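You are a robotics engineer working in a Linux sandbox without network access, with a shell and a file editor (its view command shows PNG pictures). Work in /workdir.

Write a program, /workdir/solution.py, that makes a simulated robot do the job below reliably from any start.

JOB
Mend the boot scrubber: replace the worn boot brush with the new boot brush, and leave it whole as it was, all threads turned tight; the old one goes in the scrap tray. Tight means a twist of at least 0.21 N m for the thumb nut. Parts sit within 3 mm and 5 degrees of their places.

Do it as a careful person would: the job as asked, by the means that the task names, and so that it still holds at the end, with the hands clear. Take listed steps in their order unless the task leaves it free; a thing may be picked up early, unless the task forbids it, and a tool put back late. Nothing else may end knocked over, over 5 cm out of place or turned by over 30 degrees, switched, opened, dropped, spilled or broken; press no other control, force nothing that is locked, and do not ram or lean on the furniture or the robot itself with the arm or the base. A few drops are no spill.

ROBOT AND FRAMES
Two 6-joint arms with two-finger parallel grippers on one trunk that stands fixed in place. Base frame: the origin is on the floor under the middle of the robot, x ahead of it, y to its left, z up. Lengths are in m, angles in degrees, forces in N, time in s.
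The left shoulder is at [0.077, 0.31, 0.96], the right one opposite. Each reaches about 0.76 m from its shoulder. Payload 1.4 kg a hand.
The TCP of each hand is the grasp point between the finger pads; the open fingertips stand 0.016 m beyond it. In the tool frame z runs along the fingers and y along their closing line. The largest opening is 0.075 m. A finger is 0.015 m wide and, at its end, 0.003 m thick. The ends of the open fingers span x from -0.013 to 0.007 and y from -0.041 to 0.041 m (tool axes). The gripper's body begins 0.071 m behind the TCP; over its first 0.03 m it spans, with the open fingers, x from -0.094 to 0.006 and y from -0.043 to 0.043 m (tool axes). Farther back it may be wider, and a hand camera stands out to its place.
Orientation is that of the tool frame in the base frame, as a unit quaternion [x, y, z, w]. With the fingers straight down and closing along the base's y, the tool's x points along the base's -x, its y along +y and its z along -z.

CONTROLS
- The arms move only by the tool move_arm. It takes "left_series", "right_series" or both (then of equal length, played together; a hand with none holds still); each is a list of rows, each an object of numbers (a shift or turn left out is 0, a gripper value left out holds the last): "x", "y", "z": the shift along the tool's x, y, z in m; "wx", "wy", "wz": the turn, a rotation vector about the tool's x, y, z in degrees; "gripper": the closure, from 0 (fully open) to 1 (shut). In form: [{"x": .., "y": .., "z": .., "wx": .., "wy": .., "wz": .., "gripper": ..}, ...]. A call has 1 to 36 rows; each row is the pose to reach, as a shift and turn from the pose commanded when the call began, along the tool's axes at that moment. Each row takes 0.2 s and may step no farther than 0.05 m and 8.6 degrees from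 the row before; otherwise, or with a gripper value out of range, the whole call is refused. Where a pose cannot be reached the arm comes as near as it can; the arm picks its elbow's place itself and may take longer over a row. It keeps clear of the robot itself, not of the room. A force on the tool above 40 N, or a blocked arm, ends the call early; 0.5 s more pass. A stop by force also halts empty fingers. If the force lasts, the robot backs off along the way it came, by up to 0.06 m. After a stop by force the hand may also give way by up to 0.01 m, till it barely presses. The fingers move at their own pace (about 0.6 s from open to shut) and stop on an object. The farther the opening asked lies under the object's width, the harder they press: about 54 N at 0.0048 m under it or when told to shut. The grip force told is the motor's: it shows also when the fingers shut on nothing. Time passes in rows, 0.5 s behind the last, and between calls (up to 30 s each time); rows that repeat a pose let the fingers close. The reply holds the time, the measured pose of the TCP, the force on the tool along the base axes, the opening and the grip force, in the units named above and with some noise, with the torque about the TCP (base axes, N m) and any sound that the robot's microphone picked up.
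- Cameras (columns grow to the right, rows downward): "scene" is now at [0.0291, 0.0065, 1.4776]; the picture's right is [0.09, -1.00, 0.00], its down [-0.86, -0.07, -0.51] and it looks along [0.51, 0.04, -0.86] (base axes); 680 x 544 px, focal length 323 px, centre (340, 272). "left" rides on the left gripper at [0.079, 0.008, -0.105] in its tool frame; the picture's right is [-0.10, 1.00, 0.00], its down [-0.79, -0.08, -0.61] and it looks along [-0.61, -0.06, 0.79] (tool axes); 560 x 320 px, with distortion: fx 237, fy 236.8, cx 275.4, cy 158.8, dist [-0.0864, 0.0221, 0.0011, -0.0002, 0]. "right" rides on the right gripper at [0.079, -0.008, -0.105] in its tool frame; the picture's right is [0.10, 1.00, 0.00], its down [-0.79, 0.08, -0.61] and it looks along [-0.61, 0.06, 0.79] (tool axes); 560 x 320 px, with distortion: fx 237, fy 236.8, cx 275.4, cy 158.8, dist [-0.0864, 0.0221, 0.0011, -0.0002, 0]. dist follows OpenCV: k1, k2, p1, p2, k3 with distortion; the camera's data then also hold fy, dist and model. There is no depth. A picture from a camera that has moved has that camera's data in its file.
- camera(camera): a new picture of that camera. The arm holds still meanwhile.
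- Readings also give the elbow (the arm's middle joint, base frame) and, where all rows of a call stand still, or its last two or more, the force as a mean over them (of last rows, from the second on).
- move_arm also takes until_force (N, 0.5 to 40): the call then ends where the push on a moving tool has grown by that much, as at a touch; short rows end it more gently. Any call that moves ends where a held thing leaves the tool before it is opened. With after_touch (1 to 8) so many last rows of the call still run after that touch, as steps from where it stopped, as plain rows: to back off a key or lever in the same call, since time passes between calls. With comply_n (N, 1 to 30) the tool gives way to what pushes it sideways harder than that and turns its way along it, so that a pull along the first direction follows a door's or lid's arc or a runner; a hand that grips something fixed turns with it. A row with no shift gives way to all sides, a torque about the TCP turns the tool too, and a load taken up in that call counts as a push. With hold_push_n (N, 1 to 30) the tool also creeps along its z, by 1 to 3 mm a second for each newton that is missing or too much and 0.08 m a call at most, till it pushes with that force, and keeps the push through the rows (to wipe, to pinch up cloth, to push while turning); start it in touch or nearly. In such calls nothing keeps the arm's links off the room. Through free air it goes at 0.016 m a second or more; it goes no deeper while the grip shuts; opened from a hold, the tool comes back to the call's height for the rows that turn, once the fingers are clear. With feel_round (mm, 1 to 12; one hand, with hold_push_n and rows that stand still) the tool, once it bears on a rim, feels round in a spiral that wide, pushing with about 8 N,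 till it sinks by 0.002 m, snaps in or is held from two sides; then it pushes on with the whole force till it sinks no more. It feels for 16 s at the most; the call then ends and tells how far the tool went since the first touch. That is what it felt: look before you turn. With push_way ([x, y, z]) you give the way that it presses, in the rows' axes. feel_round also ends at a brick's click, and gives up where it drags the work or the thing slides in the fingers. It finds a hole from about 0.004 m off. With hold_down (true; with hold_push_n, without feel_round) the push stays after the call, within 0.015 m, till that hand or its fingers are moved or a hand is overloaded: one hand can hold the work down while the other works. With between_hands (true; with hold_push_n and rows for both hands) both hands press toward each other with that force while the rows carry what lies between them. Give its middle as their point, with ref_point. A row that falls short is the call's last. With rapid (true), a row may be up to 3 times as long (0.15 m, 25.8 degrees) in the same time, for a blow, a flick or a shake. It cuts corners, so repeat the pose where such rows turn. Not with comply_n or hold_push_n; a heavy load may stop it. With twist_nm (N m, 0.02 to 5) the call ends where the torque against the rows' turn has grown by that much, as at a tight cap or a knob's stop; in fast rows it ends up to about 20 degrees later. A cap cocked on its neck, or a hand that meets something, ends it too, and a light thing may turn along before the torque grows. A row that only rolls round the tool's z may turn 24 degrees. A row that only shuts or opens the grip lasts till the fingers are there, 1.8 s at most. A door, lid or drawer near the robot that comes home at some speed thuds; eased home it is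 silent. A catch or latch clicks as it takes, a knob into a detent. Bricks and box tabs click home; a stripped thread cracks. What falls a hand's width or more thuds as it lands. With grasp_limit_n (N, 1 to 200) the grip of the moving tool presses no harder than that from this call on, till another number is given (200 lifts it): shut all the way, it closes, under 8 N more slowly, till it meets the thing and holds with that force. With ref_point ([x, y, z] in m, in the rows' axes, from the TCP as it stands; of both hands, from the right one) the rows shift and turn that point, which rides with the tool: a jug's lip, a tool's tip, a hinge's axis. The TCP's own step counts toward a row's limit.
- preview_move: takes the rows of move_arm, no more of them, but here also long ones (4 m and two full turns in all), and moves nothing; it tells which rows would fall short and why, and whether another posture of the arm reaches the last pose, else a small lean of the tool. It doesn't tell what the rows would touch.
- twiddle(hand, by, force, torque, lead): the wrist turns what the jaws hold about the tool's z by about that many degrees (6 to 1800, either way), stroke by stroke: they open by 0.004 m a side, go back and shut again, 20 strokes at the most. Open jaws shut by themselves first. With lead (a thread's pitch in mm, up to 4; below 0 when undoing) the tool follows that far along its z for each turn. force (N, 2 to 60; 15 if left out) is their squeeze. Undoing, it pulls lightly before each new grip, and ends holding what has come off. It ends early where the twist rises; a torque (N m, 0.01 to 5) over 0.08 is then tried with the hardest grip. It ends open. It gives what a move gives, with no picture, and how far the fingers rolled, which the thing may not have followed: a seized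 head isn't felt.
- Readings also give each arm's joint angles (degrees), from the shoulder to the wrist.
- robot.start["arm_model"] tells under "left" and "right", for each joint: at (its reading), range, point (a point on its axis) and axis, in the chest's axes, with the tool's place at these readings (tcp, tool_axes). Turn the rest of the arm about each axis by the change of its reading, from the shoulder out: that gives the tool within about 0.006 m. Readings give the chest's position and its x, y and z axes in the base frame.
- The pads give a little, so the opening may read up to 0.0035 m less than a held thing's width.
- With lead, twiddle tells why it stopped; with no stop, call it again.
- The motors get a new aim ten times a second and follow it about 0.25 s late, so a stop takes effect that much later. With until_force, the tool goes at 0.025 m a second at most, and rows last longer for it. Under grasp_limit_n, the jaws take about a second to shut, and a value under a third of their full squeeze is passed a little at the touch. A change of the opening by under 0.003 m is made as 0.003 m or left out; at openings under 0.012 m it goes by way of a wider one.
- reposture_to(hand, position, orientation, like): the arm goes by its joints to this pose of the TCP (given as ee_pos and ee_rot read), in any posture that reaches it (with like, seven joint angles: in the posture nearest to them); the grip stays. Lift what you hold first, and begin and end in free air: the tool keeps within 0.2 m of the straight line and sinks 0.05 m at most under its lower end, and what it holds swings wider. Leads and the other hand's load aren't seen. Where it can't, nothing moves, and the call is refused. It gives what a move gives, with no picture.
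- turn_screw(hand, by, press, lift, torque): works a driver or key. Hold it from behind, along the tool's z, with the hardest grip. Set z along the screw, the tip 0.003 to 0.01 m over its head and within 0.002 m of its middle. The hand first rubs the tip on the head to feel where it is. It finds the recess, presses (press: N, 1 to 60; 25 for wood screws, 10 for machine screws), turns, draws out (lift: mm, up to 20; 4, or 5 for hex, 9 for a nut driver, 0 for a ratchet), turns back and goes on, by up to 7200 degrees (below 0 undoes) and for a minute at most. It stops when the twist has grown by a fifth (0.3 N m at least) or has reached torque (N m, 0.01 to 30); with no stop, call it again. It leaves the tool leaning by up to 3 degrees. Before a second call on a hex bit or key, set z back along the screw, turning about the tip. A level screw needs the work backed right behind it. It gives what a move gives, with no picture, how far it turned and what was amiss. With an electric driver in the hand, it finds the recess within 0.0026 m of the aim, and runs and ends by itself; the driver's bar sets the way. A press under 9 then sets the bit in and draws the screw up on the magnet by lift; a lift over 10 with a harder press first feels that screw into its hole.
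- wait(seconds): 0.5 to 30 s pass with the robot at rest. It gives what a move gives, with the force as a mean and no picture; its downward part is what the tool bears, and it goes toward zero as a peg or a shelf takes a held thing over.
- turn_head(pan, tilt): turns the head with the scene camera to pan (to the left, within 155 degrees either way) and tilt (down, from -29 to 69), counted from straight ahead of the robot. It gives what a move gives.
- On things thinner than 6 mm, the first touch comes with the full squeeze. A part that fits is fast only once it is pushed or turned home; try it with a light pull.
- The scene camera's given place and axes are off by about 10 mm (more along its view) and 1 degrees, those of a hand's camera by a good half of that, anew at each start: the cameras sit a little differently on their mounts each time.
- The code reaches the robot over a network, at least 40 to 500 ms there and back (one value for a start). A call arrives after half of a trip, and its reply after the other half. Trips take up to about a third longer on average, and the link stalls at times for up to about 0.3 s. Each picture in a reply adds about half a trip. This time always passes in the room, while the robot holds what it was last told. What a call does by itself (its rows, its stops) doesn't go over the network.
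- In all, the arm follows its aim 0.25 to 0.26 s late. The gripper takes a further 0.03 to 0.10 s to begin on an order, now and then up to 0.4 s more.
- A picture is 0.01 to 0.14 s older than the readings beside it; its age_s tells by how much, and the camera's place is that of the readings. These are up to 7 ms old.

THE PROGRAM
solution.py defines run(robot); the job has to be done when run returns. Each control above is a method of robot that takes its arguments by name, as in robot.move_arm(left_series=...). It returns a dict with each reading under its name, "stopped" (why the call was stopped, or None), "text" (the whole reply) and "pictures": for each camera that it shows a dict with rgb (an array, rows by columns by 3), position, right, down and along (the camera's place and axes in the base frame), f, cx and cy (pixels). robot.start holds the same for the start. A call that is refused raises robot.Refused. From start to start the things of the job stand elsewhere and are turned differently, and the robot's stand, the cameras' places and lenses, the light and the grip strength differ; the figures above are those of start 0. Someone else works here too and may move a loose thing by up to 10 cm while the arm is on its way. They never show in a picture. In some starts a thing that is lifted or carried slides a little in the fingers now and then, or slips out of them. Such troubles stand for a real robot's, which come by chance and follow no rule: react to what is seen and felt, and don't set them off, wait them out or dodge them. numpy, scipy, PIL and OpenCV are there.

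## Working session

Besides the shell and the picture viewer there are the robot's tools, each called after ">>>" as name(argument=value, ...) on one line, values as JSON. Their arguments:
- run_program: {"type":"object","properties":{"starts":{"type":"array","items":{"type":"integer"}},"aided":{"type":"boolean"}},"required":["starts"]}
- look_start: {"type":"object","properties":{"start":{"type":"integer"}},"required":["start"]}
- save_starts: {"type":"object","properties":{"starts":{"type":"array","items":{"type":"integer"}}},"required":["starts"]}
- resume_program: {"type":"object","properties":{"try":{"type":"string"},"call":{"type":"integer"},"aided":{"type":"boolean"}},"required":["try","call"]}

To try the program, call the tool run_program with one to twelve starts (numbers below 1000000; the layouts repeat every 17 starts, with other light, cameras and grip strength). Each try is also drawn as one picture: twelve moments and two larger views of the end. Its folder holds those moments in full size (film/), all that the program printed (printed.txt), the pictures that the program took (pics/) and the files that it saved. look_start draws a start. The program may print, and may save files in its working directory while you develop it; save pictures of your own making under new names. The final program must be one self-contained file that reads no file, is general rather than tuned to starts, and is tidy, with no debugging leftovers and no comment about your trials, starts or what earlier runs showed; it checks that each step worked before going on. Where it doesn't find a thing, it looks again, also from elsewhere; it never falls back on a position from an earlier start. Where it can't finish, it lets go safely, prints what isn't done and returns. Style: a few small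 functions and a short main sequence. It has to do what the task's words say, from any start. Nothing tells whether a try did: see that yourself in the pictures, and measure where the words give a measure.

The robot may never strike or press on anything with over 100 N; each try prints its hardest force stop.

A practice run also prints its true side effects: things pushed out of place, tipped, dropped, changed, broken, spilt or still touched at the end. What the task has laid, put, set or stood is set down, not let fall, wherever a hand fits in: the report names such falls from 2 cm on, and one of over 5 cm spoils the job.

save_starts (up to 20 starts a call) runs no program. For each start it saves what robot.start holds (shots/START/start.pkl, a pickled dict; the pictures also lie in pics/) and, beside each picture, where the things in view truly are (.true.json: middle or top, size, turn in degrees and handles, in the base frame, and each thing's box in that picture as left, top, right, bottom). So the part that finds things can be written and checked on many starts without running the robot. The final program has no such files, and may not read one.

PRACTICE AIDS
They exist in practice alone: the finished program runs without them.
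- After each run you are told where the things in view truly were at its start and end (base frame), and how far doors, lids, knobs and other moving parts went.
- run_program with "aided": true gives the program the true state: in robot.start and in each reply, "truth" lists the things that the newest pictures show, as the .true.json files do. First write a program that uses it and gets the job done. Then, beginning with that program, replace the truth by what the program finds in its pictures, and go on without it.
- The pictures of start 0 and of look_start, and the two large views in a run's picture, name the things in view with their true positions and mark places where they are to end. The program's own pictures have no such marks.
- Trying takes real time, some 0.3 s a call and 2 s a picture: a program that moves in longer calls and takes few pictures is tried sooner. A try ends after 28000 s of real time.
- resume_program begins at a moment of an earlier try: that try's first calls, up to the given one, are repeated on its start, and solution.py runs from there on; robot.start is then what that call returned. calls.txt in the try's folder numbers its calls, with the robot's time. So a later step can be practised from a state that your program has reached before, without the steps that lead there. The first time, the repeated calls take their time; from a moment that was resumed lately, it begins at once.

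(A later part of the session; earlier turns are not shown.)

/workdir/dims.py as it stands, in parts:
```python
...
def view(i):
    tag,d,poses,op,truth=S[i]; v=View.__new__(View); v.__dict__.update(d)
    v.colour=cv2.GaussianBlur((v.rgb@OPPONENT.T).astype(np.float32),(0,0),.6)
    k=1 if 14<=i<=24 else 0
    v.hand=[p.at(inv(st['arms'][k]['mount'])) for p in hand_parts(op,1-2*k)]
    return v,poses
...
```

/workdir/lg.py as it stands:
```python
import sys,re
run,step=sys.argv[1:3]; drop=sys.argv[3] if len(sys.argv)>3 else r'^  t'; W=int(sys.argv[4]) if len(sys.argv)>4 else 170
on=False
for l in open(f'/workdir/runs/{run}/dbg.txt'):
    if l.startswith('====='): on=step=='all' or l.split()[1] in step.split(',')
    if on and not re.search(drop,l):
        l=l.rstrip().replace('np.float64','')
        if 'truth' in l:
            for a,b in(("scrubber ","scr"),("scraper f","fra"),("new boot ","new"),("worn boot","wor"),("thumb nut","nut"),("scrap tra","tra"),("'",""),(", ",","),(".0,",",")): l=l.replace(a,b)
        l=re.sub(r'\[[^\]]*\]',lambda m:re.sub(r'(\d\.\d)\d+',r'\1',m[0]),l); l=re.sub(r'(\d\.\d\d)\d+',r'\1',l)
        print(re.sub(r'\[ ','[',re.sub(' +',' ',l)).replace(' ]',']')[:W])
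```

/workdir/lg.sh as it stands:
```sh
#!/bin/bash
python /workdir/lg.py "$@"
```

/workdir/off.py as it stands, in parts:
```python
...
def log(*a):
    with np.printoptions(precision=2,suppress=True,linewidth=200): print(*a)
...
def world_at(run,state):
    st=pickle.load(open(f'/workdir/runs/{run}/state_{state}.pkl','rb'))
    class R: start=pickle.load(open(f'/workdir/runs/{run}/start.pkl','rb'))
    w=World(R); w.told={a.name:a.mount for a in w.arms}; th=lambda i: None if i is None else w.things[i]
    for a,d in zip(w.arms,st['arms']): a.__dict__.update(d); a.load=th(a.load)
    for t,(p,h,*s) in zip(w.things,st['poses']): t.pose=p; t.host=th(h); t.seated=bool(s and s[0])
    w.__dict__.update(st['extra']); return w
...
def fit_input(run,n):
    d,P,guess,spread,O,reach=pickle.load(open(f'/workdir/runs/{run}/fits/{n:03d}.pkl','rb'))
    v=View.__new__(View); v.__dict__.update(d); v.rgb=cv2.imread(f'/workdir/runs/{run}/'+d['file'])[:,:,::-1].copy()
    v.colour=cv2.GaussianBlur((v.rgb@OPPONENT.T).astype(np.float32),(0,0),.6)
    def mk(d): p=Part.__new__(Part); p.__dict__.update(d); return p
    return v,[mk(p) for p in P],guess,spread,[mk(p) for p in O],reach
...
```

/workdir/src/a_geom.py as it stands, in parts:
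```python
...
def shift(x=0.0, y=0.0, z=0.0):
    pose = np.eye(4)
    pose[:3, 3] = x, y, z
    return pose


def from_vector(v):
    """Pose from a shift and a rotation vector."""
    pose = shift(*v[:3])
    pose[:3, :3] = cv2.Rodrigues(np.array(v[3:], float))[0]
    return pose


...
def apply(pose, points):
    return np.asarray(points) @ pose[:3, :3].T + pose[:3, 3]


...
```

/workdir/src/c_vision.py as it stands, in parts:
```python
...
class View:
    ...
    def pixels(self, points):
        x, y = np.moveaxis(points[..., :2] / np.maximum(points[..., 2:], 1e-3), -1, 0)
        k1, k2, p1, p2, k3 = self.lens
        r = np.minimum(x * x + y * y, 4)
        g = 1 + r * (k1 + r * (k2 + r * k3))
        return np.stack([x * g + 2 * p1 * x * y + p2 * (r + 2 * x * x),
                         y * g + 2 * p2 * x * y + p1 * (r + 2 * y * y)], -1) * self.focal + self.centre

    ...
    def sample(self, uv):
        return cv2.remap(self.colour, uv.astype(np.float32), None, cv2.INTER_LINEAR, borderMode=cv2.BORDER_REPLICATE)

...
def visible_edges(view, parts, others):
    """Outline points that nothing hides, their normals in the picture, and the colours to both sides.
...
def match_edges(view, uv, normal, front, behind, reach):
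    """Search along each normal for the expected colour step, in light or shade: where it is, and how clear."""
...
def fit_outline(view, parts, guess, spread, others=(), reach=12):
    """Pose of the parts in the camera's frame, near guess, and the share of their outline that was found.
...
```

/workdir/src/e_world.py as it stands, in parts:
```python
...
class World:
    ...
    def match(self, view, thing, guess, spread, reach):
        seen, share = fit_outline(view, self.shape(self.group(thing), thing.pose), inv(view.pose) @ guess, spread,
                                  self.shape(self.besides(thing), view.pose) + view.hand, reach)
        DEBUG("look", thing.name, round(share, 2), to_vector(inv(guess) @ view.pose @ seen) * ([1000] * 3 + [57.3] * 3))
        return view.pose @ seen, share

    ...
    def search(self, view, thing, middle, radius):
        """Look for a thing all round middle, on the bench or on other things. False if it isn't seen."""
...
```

```bash
cd /workdir && for s in 35 38 40 46 47 49; do echo "--- $s"; grep -E '^(tight|put |MISHAP|strokes|=====|plan)' runs/021_start$s/dbg.txt | sed -E 's/([0-9]\.[0-9]{2})[0-9]+/\1/g' | cut -c1-70 | grep -v '=====' | tr '\n' ';' | fold -w 220; echo; done
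```

```text
--- 35
strokes left 0 -100.0 100.0;put left nut True 4.0;strokes right 0 -100.0 100.0;put right nut True 2.0;plan scraper frame left -20 0.0 126.48 34.31;plan scraper frame left -20 0.0 126.48 34.31;put scraper frame True 5.8;p
lan worn brush right 5 0.0 28.55 -16.62;MISHAP the fingers missed the worn brush;plan worn brush right 5 0.0 28.91 -16.62;put worn brush True 4.3;plan new brush left 5 -0.03 -6.32 -58.22;MISHAP the new brush slipped or m
et something;plan new brush left 5 -0.03 3.69 -58.22;put new brush True 1.4;plan scraper frame left -25 -0.01 35.80 128.08;put scraper frame True 1.8;plan left nut left 5 0 8.81 4.91;put left nut True 1.6;strokes left 0 
-100.0 100.0;tight -1.48e-14 0.66;plan right nut right 5 0 -12.03 -2.24;put right nut True 1.5;strokes right 0 -100.0 100.00;tight 0.0 0.68;
--- 38
strokes left 5 -100.0 100.0;put left nut True 1.4;strokes right 5 -100.0 100.00;put right nut True 1.8;plan scraper frame left -15 -0.01 110.21 72.22;plan scraper frame left -15 -0.01 110.21 72.22;put scraper frame True 
2.5;plan worn brush right 35 0.0 41.23 -2.58;put worn brush True 3.7;plan new brush left 10 -0.03 -26.70 -75.97;put new brush True 2.0;plan scraper frame left -10 -0.01 72.36 109.66;put scraper frame True 2.7;plan left n
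ut left 5 0 -4.94 -86.14;put left nut True 1.0;strokes left 10 -100.0 100.0;tight 0.0 0.69;plan right nut right 5 0 5.15 71.06;put right nut True 1.7;strokes right 10 -100.0 100.00;tight 0.0 0.71;
--- 40
strokes left 0 -100.0 100.0;put left nut True 3.5;strokes right 0 -100.0 100.0;put right nut True 1.9;plan scraper frame left -10 -0.01 122.33 54.74;plan scraper frame left -10 -0.01 122.33 54.74;put scraper frame True 3
.6;plan worn brush right 10 0.0 37.69 -7.33;MISHAP the fingers missed the worn brush;plan worn brush right 10 0.0 37.99 -7.33;MISHAP the worn brush slipped or met something;plan worn brush right 5 0.0 46.80 -7.24;put wor
n brush True 4.4;plan new brush left 5 -0.03 18.52 -63.72;put new brush True 2.2;plan scraper frame left -10 -0.01 54.31 122.25;put scraper frame True 3.2;plan left nut left 5 0 7.31 4.63;put left nut True 1.7;strokes le
ft 0 -100.0 100.0;tight 1.48e-14 0.81;plan right nut right 5 0 0.67 8.42;put right nut True 2.1;strokes right 0 -100.0 100.0;tight 1.48e-14 0.78;
--- 46
strokes left 0 -100.0 100.0;put left nut True 1.8;strokes right 0 -100.0 100.00;put right nut True 2.6;plan scraper frame left -10 -0.01 -64.29 -132.39;plan scraper frame left -10 -0.01 -64.29 -132.39;put scraper frame T
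rue 10.0;plan worn brush right 10 0.0 38.24 -4.75;put worn brush True 2.7;plan new brush left 5 -0.03 8.53 -66.98;put new brush True 2.0;plan scraper frame left -10 -0.01 -130.87 -63.87;put scraper frame True 2.3;plan le
ft nut left 5 0 4.07 1.76;put left nut True 1.7;strokes left 0 -100.0 100.0;tight -1.48e-14 0.82;plan right nut right 5 0 1.34 8.79;put right nut True 1.7;strokes right 0 -100.0 100.0;tight 0.0 0.67;
--- 47
strokes left 5 -100.0 100.0;put left nut True 1.5;strokes right 10 -83.33 83.33;MISHAP the right nut is held awkwardly;plan right nut right 15 0 -7.83 -6.17;MISHAP the fingers missed the right nut;plan right nut right 15
 0 -8.16 -6.17;put right nut True 8.0;plan scraper frame left -15 -0.01 131.25 64.36;plan scraper frame left -15 -0.01 131.25 64.36;put scraper frame True 5.3;plan worn brush right 35 0.0 62.71 -5.93;
--- 49
strokes left 10 -66.66 66.66;put left nut True 1.3;strokes left 15 -66.66 66.66;MISHAP a place is out of reach;strokes left 15 -49.99 50.0;put right nut True 2.0;plan scraper frame left -10 -0.01 95.42 107.05;plan scrape
r frame left -10 -0.01 95.42 107.05;put scraper frame True 6.8;plan worn brush right 40 -0.04 34.21 -14.74;MISHAP the fingers missed the worn brush;plan worn brush right 40 -0.04 34.32 -14.74;put worn brush True 1.0;plan
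 new brush left -5 -0.05 -23.19 100.01;MISHAP the new brush slipped or met something;plan new brush left -10 -0.03 -104.33 -90.30;put new brush True 9.1;MISHAP the new brush does not lie in its place;plan new brush left 
-5 -0.03 97.23 97.74;put new brush True 2.3;plan scraper frame left -10 -0.01 106.97 95.36;MISHAP the scraper frame slipped or met something;plan scraper frame left -20 -0.01 107.12 95.27;put scraper frame True 2.1;plan 
left nut left 10 0 -2.27 -0.56;put left nut True 1.8;strokes left 10 -66.66 66.66;tight 0.0 0.82;plan right nut left 15 0 10.28 7.50;put right nut True 1.5;strokes left 15 -50.00 50.0;tight 0.0 0.81;
```

```bash
cd /workdir && cat mont.py; R=runs/021_start49/fits; python mont.py tmp/m.png 2 0.6 $R/110.jpg $R/111.jpg $R/112.jpg $R/115.jpg $R/117.jpg $R/119.jpg; grep -n 'truth' runs/021_start49/dbg.txt | sed -n 5,6p | cut -c1-420
```

```text
import sys,cv2,numpy as np
def mont(files,out,n=3,s=1.0,labels=True):
    L=[]
    for f in files:
        im=cv2.imread(f) if isinstance(f,str) else f
        im=cv2.resize(im,None,fx=s,fy=s,interpolation=cv2.INTER_CUBIC)
        if labels and isinstance(f,str): cv2.putText(im,f.split('/')[-1],(5,15),0,0.5,(0,255,255),1)
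        L.append(im)
    H=max(i.shape[0] for i in L);W=max(i.shape[1] for i in L)
    L=[np.pad(i,((0,H-i.shape[0]),(0,W-i.shape[1]),(0,0))) for i in L]
    while len(L)%n: L.append(np.zeros_like(L[0]))
    cv2.imwrite(out,np.vstack([np.hstack(L[i:i+n]) for i in range(0,len(L),n)]))
if __name__=='__main__':
    mont(sys.argv[4:],sys.argv[1],int(sys.argv[2]),float(sys.argv[3]))
460:    truth 337 ('scrubber ', 532, 142, 819, -104.0, 0) ('new boot ', 519, 381, 802, 168.0, 0) ('scraper f', 526, 550, 791, -45.0, 0) ('thumb nut', 497, 280, 807, -30.0, 0) ('thumb nut', 433, 38, 807, -127.0, 0) ('worn boot', 532, 142, 818, -104.0, 0) ('scrap tra', 526, -200, 795, -91.0, 0)
520:    truth 374 ('scrubber ', 532, 142, 819, -104.0, 0) ('new boot ', 519, 381, 802, 168.0, 0) ('scraper f', 526, 550, 791, -45.0, 0) ('thumb nut', 497, 280, 807, -30.0, 0) ('thumb nut', 433, 38, 807, -127.0, 0) ('worn boot', 547, -200, 803, 178.0, 0) ('scrap tra', 526, -200, 795, -91.0, 0)
```

View /workdir/tmp/m.png

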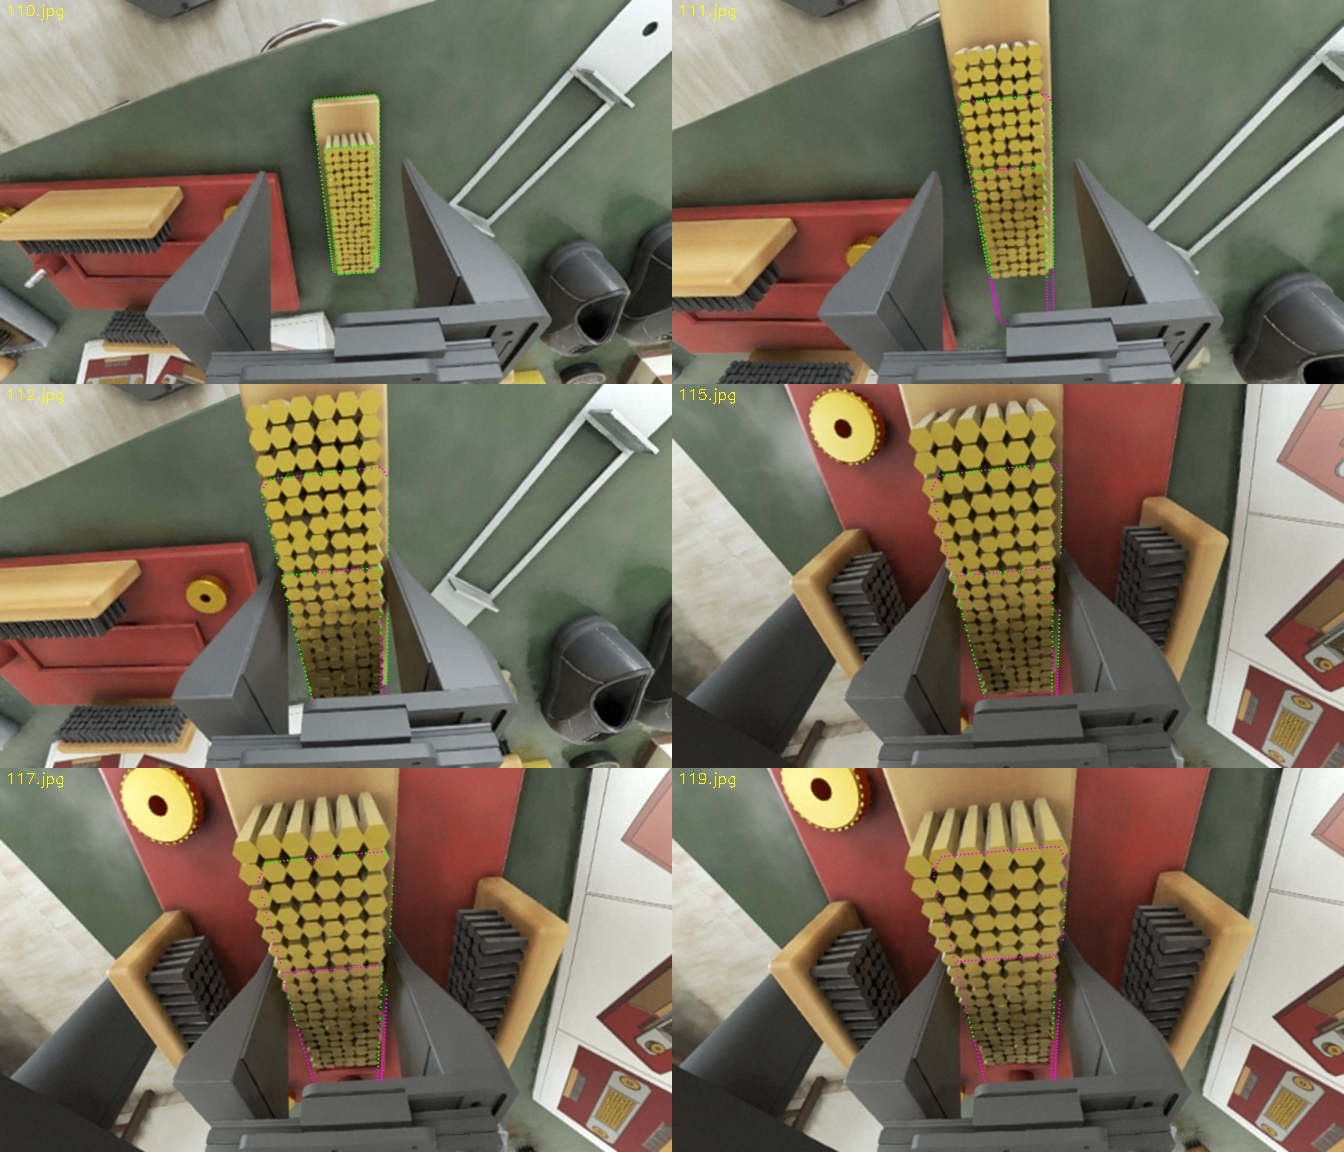

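```bash
cd /workdir && cat > tmp/st.py <<'E'
import re,glob,collections
S=collections.defaultdict(list)
for f in sorted(glob.glob('runs/02*/dbg.txt')+glob.glob('runs/019*/dbg.txt')):
    L=[l for l in open(f) if not l.startswith(('  t','cand','    truth'))]
    for i,l in enumerate(L):
        if l.startswith('plan') and not L[i+1].startswith('aside'):
            name=re.match(r'plan (\w+ \w+)',l)[1]; sh=[]
            for m in L[i+1:]:
                if not m.startswith('look'): break
                if name in m: sh.append(float(re.search(r' (\d\.\d+) ',m)[1]))
            S[name.split()[1] if 'nut' in name else name].append(sh[:5])
for k,v in S.items(): print(k,' '.join('/'.join('%d'%(100*x) for x in s) for s in v))
E
python tmp/st.py; ./lg.sh 021_start35 4 '^cand|look scr' 150 | head -24
```

```text
new brush 83/83/81/90/73 98/94/7 99/94/84/91/76 98/98/80/85/71 93/98/72/74/63 95/95/75/72/63 99/65/71/61/32 56/55/88/86/80 97/89/86/85/78
scraper frame 97/97/92/79/80 98/96/87/81/80 87/96 99/99/92/73/57 91/97 100/98/93/75/67 85/91 99/98/89/56/62 92/86 100/99/80/75/68 80/95 77/97 99/97 99/99/97/78/71
nut 80/84/92/79/74 86/95/95/95/95 100/98/97/83/94 100/100/94/97/100 94/97/88/88/79 94/100/90/95/98 100/100/97/84/92 100/100/95/97/100 100/100/97/98/97 97/97/94/94/97 100/100 100/100/74/86 97/95/97/100/97 94/92/94/100/100
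worn brush  91/100 95/95  92 48/72/89/87 83/100 96  89/88
===== 4 put the worn brush in the scrap tray
plan worn brush right 5 0.0 28.55 -16.62
 t367.7 r n 1 [260.2 -321.2 1027.2] F [0.6 0.1 0.7] Tz 0.0 w 69.6 g 0.1
 t371.2 r n 14 [302.6 47.4 903.8] F [-5.1 -6.1 -1.4] Tz 0.0 w 69.6 g 0.0 {'rapid': True}
 t372.9 r n 4 [308.9 63.0 857.5] F [1. 0.9 1.3] Tz 0.01 w 69.6 g 0.1
 t374.9 r n 6 [309.1 78.1 837.6] F [-2.7 -4.9 -0.5] Tz 0.0 w 69.6 g 0.1
 t376.1 r n 3 [309.5 78.8 836.3] F [-1. -2.6 0.1] Tz 0.04 w 69.6 g 0.1
 t377.3 r n 3 [309.1 78.9 820.9] F [-1.9 -3. 0.5] Tz 0.0 w 69.6 g 0.1
 t378.8 r n 1 [308.7 78.5 819.8] F [-0.9 -3.8 0.8] Tz 0.04 w 63.8 g 52.9
MISHAP the fingers missed the worn brush
 truth 227 (scr,303,86,819,-95,0) (new,388,396,802,9,0) (fra,266,470,791,-105,0) (nut,248,219,807,-148,0) (nut,227,-32,807,-94,0) (wor,303,86,818,-95,
 t379.8 r n 1 [308.8 79.7 819.5] F [-0.4 0.9 1.3] Tz 0.01 w 74.8 g 0.0
 t381.3 r n 4 [308.1 79.2 898.7] F [-3.7 -7.4 -2.3] Tz 0.02 w 74.8 g 0.0
 t385.1 r n 16 [266.3 -318.9 1033.1] F [3.3 -0.4 2.3] Tz 0.02 w 74.8 g 0.1 {'rapid': True}
 t388.3 l n 13 [303.0 82.6 964.3] F [-0.2 1.2 -0.9] Tz 0.01 w 74.8 g 0.1 {'rapid': True}
plan worn brush right 5 0.0 28.91 -16.62
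 t391.6 l n 9 [257.3 321.1 1027.9] F [3.6 0.5 2.4] Tz 0.04 w 74.8 g 0.0 {'rapid': True}
 t392.4 r n 1 [264.3 -318.9 1033.2] F [1.6 0.3 0.7] Tz 0.01 w 69.9 g 0.1
 t395.8 r n 14 [308.3 43.6 904.3] F [-4. -6.3 -1.6] Tz -0.04 w 69.9 g 0.0 {'rapid': True}
 t397.5 r n 4 [309.0 63.5 858.2] F [-1.5 -3.6 0.] Tz 0.04 w 69.9 g 0.0
 t399.6 r n 6 [309.9 78.7 836.5] F [-3.1 -4.4 -0.3] Tz 0.02 w 69.9 g 0.1
 t400.8 r n 3 [309.3 80.7 823.7] F [-0.1 0.2 1.7] Tz 0.0 w 69.9 g 0.1
 t402.3 r n 1 [309.0 80.8 823.2] F [3.4 4.3 3.3] Tz -0.01 w 51.4 g 53.3
 t404.7 r n 9 [309.6 80.5 888.5] F [-1.9 -2.7 -3.1] Tz -0.02 w 51.4 g 53.7
```

```bash
cd /workdir && cat > tmp/ends.py <<'E'
from off import *
import re,glob,time
def shares(view,parts,pose,others):
    points, normal, front, behind = visible_edges(view, [part.at(pose) for part in parts], list(others))
    if len(points)<10: return None
    uv=view.pixels(points)
    found, clear = match_edges(view, uv, normal, front, behind, 4)
    local, blur = apply(inv(pose), points), np.maximum(0.6, 0.0004 * view.focal[0] / points[:, 2])
    misses=lambda at:((view.pixels(apply(at, local)) - found) * normal).sum(1)
    m=misses(pose); ok=(clear>.2)&(abs(m)<2*blur)
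    slope=np.array([misses(pose@from_vector(e))-m for e in np.eye(6)[:2]*1e-5])*1e5
    w=slope**2*points[:,2]**2
    t=normal[:,::-1]*[1,-1]
    def col(al): return np.mean([view.sample(found[:,None]+np.array(al)[:,None]*normal[:,None]+s*t[:,None]) for s in(-3,0,3)],0).mean(1)
    ch=col([-1,-2])-col([2,3.5,5,6.5])
    step=front-behind; size=np.maximum(norm(step,axis=2),20)
    like=((ch*step).sum(2)/size**2).max(0)
    ok2=ok&(like>0.12)
    return ok.mean(),ok2.mean(),*(w@ok/w.sum(1)),*(w@ok2/w.sum(1))
for run in sys.argv[1:]:
    L=[l for l in open(f'runs/{run}/dbg.txt') if not l.startswith(('  t','    truth'))]
    out={}
    for i,l in enumerate(L):
        m=re.match(r'look (\w+ ?\w*) (\d\.\d+) .*fit \((\d+)',l)
        if not m or float(m[2])<.45 or L[i+1].startswith('cand'): continue
        try: v,P,g,sp,O,reach=fit_input(run,int(m[3]))
        except Exception as e: continue
        pose,sh=fit_outline(v,P,g,sp,O,reach); s=shares(v,P,pose,O)
        if s: out.setdefault((m[1].strip()[-5:],sp[1]==0.7),[]).append('%s:%d/%d x%d/%d'%(m[3],*(100*np.array(s)[[0,1,2,4]])))
    for k,v in out.items():
        if 'brush' in k[0] or 'frame' in k[0]: print(run[-2:],k,' '.join(v))
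E
PYTHONPATH=. timeout 550 python tmp/ends.py 021_start49 021_start35 021_start46 021_start38
```

```text
Traceback (most recent call last):
  File "/workdir/tmp/ends.py", line 1, in <module>
    from off import *
  File "/workdir/off.py", line 3, in <module>
    import pickle,json,numpy as np,dev,cv2
  File "/workdir/dev.py", line 2, in <module>
    import glob,pickle,os,cv2,numpy as np
ModuleNotFoundError: No module named 'cv2'
```

```bash
cd /workdir && echo $PYTHONPATH; cp tmp/ends.py ends.py; timeout 550 python ends.py 021_start49 021_start35 021_start46 021_start38
```

```text
49 ('frame', True) 92:76/76 x84/84 93:96/96 x90/90 220:97/96 x97/95 223:77/76 x93/93 225:71/69 x75/75
49 ('frame', False) 94:99/99 x98/98 203:98/98 x99/99 204:96/96 x92/92 205:82/81 x93/90 218:99/99 x98/98 219:99/99 x99/99 227:62/62 x57/57
49 ('brush', True) 104:89/89 x88/88 107:86/86 x89/89 112:70/67 x61/51 115:60/49 x58/32 163:86/84 x92/92 166:86/85 x84/84 168:80/78 x63/63 170:86/84 x77/77 172:75/73 x49/49 174:86/84 x90/90 176:79/77 x63/63 195:86/85 x95/95 198:86/84 x92/92 200:78/77 x65/65
49 ('brush', False) 109:97/97 x0/0 110:98/98 x98/98 111:65/61 x70/51 142:50/45 x0/0 161:57/57 x56/56 162:55/55 x56/56 178:69/69 x96/96 179:99/99 x99/99 193:97/97 x94/94 194:89/89 x98/98 202:91/91 x97/97
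35 ('frame', True) 85:87/84 x95/95 86:96/96 x80/80 127:91/91 x94/92 130:73/70 x85/85 132:57/54 x79/79
35 ('frame', False) 87:99/99 x98/98 125:99/99 x98/98 126:99/99 x97/97 134:72/72 x51/51
35 ('brush', True) 95:91/87 x99/99 98:100/100 x100/100 117:85/85 x91/91 120:90/90 x88/88 122:75/75 x39/39
35 ('brush', False) 100:93/93 x66/66 101:98/98 x98/98 102:93/93 x93/93 115:99/99 x97/97 116:94/94 x87/87 124:93/93 x98/98
46 ('frame', True) 87:92/91 x87/87 88:86/85 x95/95 110:80/79 x91/89 113:75/71 x62/62 115:68/65 x45/45
46 ('frame', False) 89:100/100 x99/99 108:100/100 x99/99 109:99/99 x97/97 117:65/65 x71/71
46 ('brush', True) 92:82/70 x99/99 95:100/100 x100/100 100:74/74 x77/77 103:71/71 x72/72 105:63/63 x21/21
46 ('brush', False) 97:98/98 x61/61 98:95/95 x99/99 99:93/93 x93/93 107:94/94 x97/97
38 ('frame', True) 88:90/86 x95/95 89:97/96 x95/95 111:92/91 x85/82 114:75/73 x83/83 116:66/64 x42/42
38 ('frame', False) 90:99/99 x99/99 109:99/99 x99/99 110:98/98 x97/97 118:56/56 x60/60
38 ('brush', True) 93:95/95 x94/94 96:89/89 x98/98 101:78/78 x76/76 104:84/79 x81/81 106:70/66 x22/22
38 ('brush', False) 98:98/98 x5/5 99:98/98 x98/98 100:97/97 x96/96 108:95/95 x99/99
```

```bash
cd /workdir && cat > t9.py <<'E'
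from off import *
w=world_at('021_start49',0); a=w.arms[0]
log(np.degrees(a.limits), np.degrees(a.zero)); log(a.points)
for q in range(-10,200,10):
    j=a.zero.copy(); j[2]=np.radians(q)
    p=np.eye(4)
    for k in range(3): p=p@from_vector(np.r_[a.points[k],a.axes[k]*(j-a.zero)[k]])@shift(*-a.points[k])
    print(q,round(norm(apply(p,a.points[3])-a.points[1])*1000,1),end=' | ')
E
python t9.py; echo; cat plantest.py; ./lg.sh 021_start49 2 '^cand' 150 | head -22;  for s in 35 38 40 46 47 49; do grep '^cal' runs/021_start$s/dbg.txt | sed -n '5p;10p' | cut -c1-140; done
```

```text
[[-148.  173.]
 [ -88.  118.]
 [   2.  175.]
 [ -88.   88.]
 [   2.  178.]
 [-118.  118.]] [24.98  5.69 90.94 83.22 89.6  24.93]
[[0.06 0.3  0.92]
 [0.08 0.29 0.96]
 [0.1  0.28 1.22]
 [0.33 0.17 1.25]
 [0.37 0.16 1.18]
 [0.33 0.17 1.14]]
-10 505.2 | 0 512.5 | 10 516.0 | 20 515.5 | 30 511.1 | 40 502.8 | 50 490.7 | 60 474.8 | 70 455.3 | 80 432.4 | 90 406.2 | 100 376.9 | 110 344.7 | 120 309.9 | 130 272.8 | 140 233.6 | 150 192.6 | 160 150.3 | 170 106.8 | 180 62.9 | 190 20.6 | 
import sys; sys.path.insert(0,'/workdir')
import pickle,glob,numpy as np,dev,cv2,mont,time
dev.load(globals()); dev.SAVE[0]=False
out=[]
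def DEBUG(k,*a):
    if k in('plan',): out.append('%s %d %d %d/%d'%(a[1][0],a[2],a[3]*1000,a[4],a[5]))
for i in range(17):
    S=pickle.load(open(glob.glob('runs/01[56]_start%d/S.pkl'%(i+17))[0],'rb')); v=View(S['scene']); T={t['name']:t for t in S['truth']}
    class R: start=pickle.load(open('shots/%d/start.pkl'%i,'rb'))
    w=World(R); t0=time.time(); err=[]
    for t,k in((w.base,'scrubber base'),(w.tray,'scrap tray'),(w.new,'new boot brush')):
        pass
        w.move(t,shift(*T[k]['centre'][:2],.78)@turn(z=T[k]['yaw']))
    t1=time.time(); out.clear(); J=job(w)
    for n in w.nuts:
        a,l,y=plan_strokes(w,n); out.append('%s %d %d'%(a.name[0],l,np.ptp(y)))
        n.pose=w.base.pose@shift(w.seats[n][0,3],-.068,PLATE_TOP)
    w.frame.host=None;w.frame.pose=shift(-5)
    plan(w,w.worn,J[4][3]) or out.append('NO worn'); w.worn.pose=shift(-5);w.worn.host=None
    plan(w,w.new,J[5][3]) or out.append('NO new'); w.new.pose=J[5][3].pose
    w.frame.pose=J[6][3].pose
    head_view=lambda w: v
    P=free_places(w,w.frame); p=next((p for p in P if plan(w,w.frame,p)),None); out.append('NO frame' if not p else '%d:(%d,%d,%d)'%(P.index(p),*p.pose[:2,3]*1000,yaw_of(p.pose)))
    for n in w.nuts: plan(w,n,Place(w.base,w.seats[n]@shift(z=.0075))) or out.append('NO nut')
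    print(i,err,' | '.join(out),'%.0f %.0f'%(t1-t0,time.time()-t1))
===== 2 take off the right nut
strokes left 15 -66.66 66.66
 t252.4 l n 1 [484.6 280.9 907.4] F [4.1 0.2 1.8] Tz -0.04 w 48.6 g 0.1
 t254.8 l n 9 [497.5 28.0 908.4] F [-9.2 4.4 -1.9] Tz 0.06 w 48.6 g 0.0 {'rapid': True}
look scrubber 0.95 [0.9 3.2 0.3 0.3 -0.6 0.3] fit (78, 202)
 t256.4 l n 3 [499.5 26.8 863.6] F [-1.6 0.3 -0.8] Tz 0.01 w 48.6 g 0.1
look scrubber 0.95 [2.6 8.3 6.0 1.2 -0.7 -0.0] fit (79, 239)
MISHAP a place is out of reach
 truth 164 (scr,532,142,819,-104,0) (new,519,381,802,168,0) (fra,532,142,828,-104,0) (nut,497,280,807,-30,0) (nut,502,21,828,-104,0) (wor,532,142,818,
 t258.2 l n 4 [501.8 26. 899.8] F [3.8 -2.5 0.6] Tz 0.01 w 48.6 g 0.1
 t260.2 l n 6 [533.7 138.9 963.4] F [-1.1 0.4 -2.3] Tz -0.05 w 48.6 g 0.0 {'rapid': True}
look scrubber 0.94 [-5.8 -9.5 -5.0 -1.6 1.1 0.0] fit (80, 230)
look scrubber 0.95 [15.2 5.5 0.1 -0.1 -0.0 0.1] fit (81, 228)
strokes left 15 -49.99 50.0
 t262.7 l n 1 [534.3 139.3 964.5] F [2.4 -1.3 0.5] Tz -0.04 w 48.6 g 0.1
 t264.3 l n 5 [500.5 28.6 911.6] F [-5.4 2.2 -0.4] Tz 0.04 w 48.6 g 0.1 {'rapid': True}
look scrubber 0.96 [4.0 0.5 -1.2 0.0 -0.2 -0.2] fit (82, 192)
 t265.8 l n 3 [499.3 24.3 871.5] F [2.2 -0.5 1.] Tz 0.0 w 48.6 g 0.1
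look scrubber 0.96 [1.4 0.3 0.7 0.2 -0.2 -0.0] fit (83, 247)
 t267.0 l n 2 [498.3 24.2 849.9] F [-1.4 1.7 1.1] Tz -0.03 w 48.6 g 0.1
 t268.6 l n 5 [498.2 24.0 838.4] F [5.8 -3.1 1.8] Tz 0.0 w 48.6 g 0.1
 t270.1 l n 1 [498.7 23.8 838.2] F [3.3 -1.1 -0.6] Tz -0.01 w 31.6 g 51.6
cal [-0.95 -0.42  0.18 -0.36 -1.21 -2.03] [12.07  6.    0.69 -0.13 -0.18 -9.52] 1.2405728621019823
cal [ 0.68  0.29 -0.26 -1.52  2.62 -4.32] [ 5.94  3.7  -1.04 -0.08  0.18 -0.42] 1.4933420208736234
cal [ 0.16 -0.37  0.53 -1.07 -1.41 -1.87] [ -3.79 -17.14  -0.09  -0.03  -0.07   2.88] 2.528974521590007
cal [-0.9  -0.38  0.84  0.36 -0.46  4.07] [-3.96 -1.    0.09 -0.02  0.06  6.55] 1.313155678784411
cal [-0.81 -0.06  0.48  0.51 -2.27  0.46] [ 0.93 -9.78 -0.18 -0.06 -0.35 -4.33] 2.0000308003923304
cal [-0.17 -0.48  1.07  0.07  0.8   0.01] [-0.85  1.23 -0.36 -0.14  0.16  3.82] 2.103513258891395
cal [-0.16 -0.05  0.84  3.6  -1.78 -8.29] [ -5.41 -14.83  -0.36  -0.01  -0.29  -2.08] 2.1990466674029814
cal [-0.03 -0.65  1.31  1.33  1.31  5.7 ] [-3.06  9.65 -0.35 -0.09  0.15  9.84] 1.4609014358092784
cal [ 0.2  -0.89  1.67  0.04  1.63  8.  ] [-29.28 -12.14   0.2   -0.09  -0.11  -5.42] 2.487630765152296
cal [-0.34 -0.53  0.92 -0.7   0.14 -0.23] [ 0.41  6.58  0.19 -0.05  0.21 14.24] 1.7485174123072302
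cal [-0.16  0.22  0.06  0.89  0.93  1.01] [ 3.53  1.37 -0.96  0.11 -0.04  3.93] 2.9006995221350813
cal [ 0.52 -0.45  0.78 -0.98  1.83 -2.19] [ 4.63  5.53  0.18 -0.2   0.12  9.24] 2.529793624659414Exception ignored on flushing sys.stdout:
BrokenPipeError: [Errno 32] Broken pipe
```

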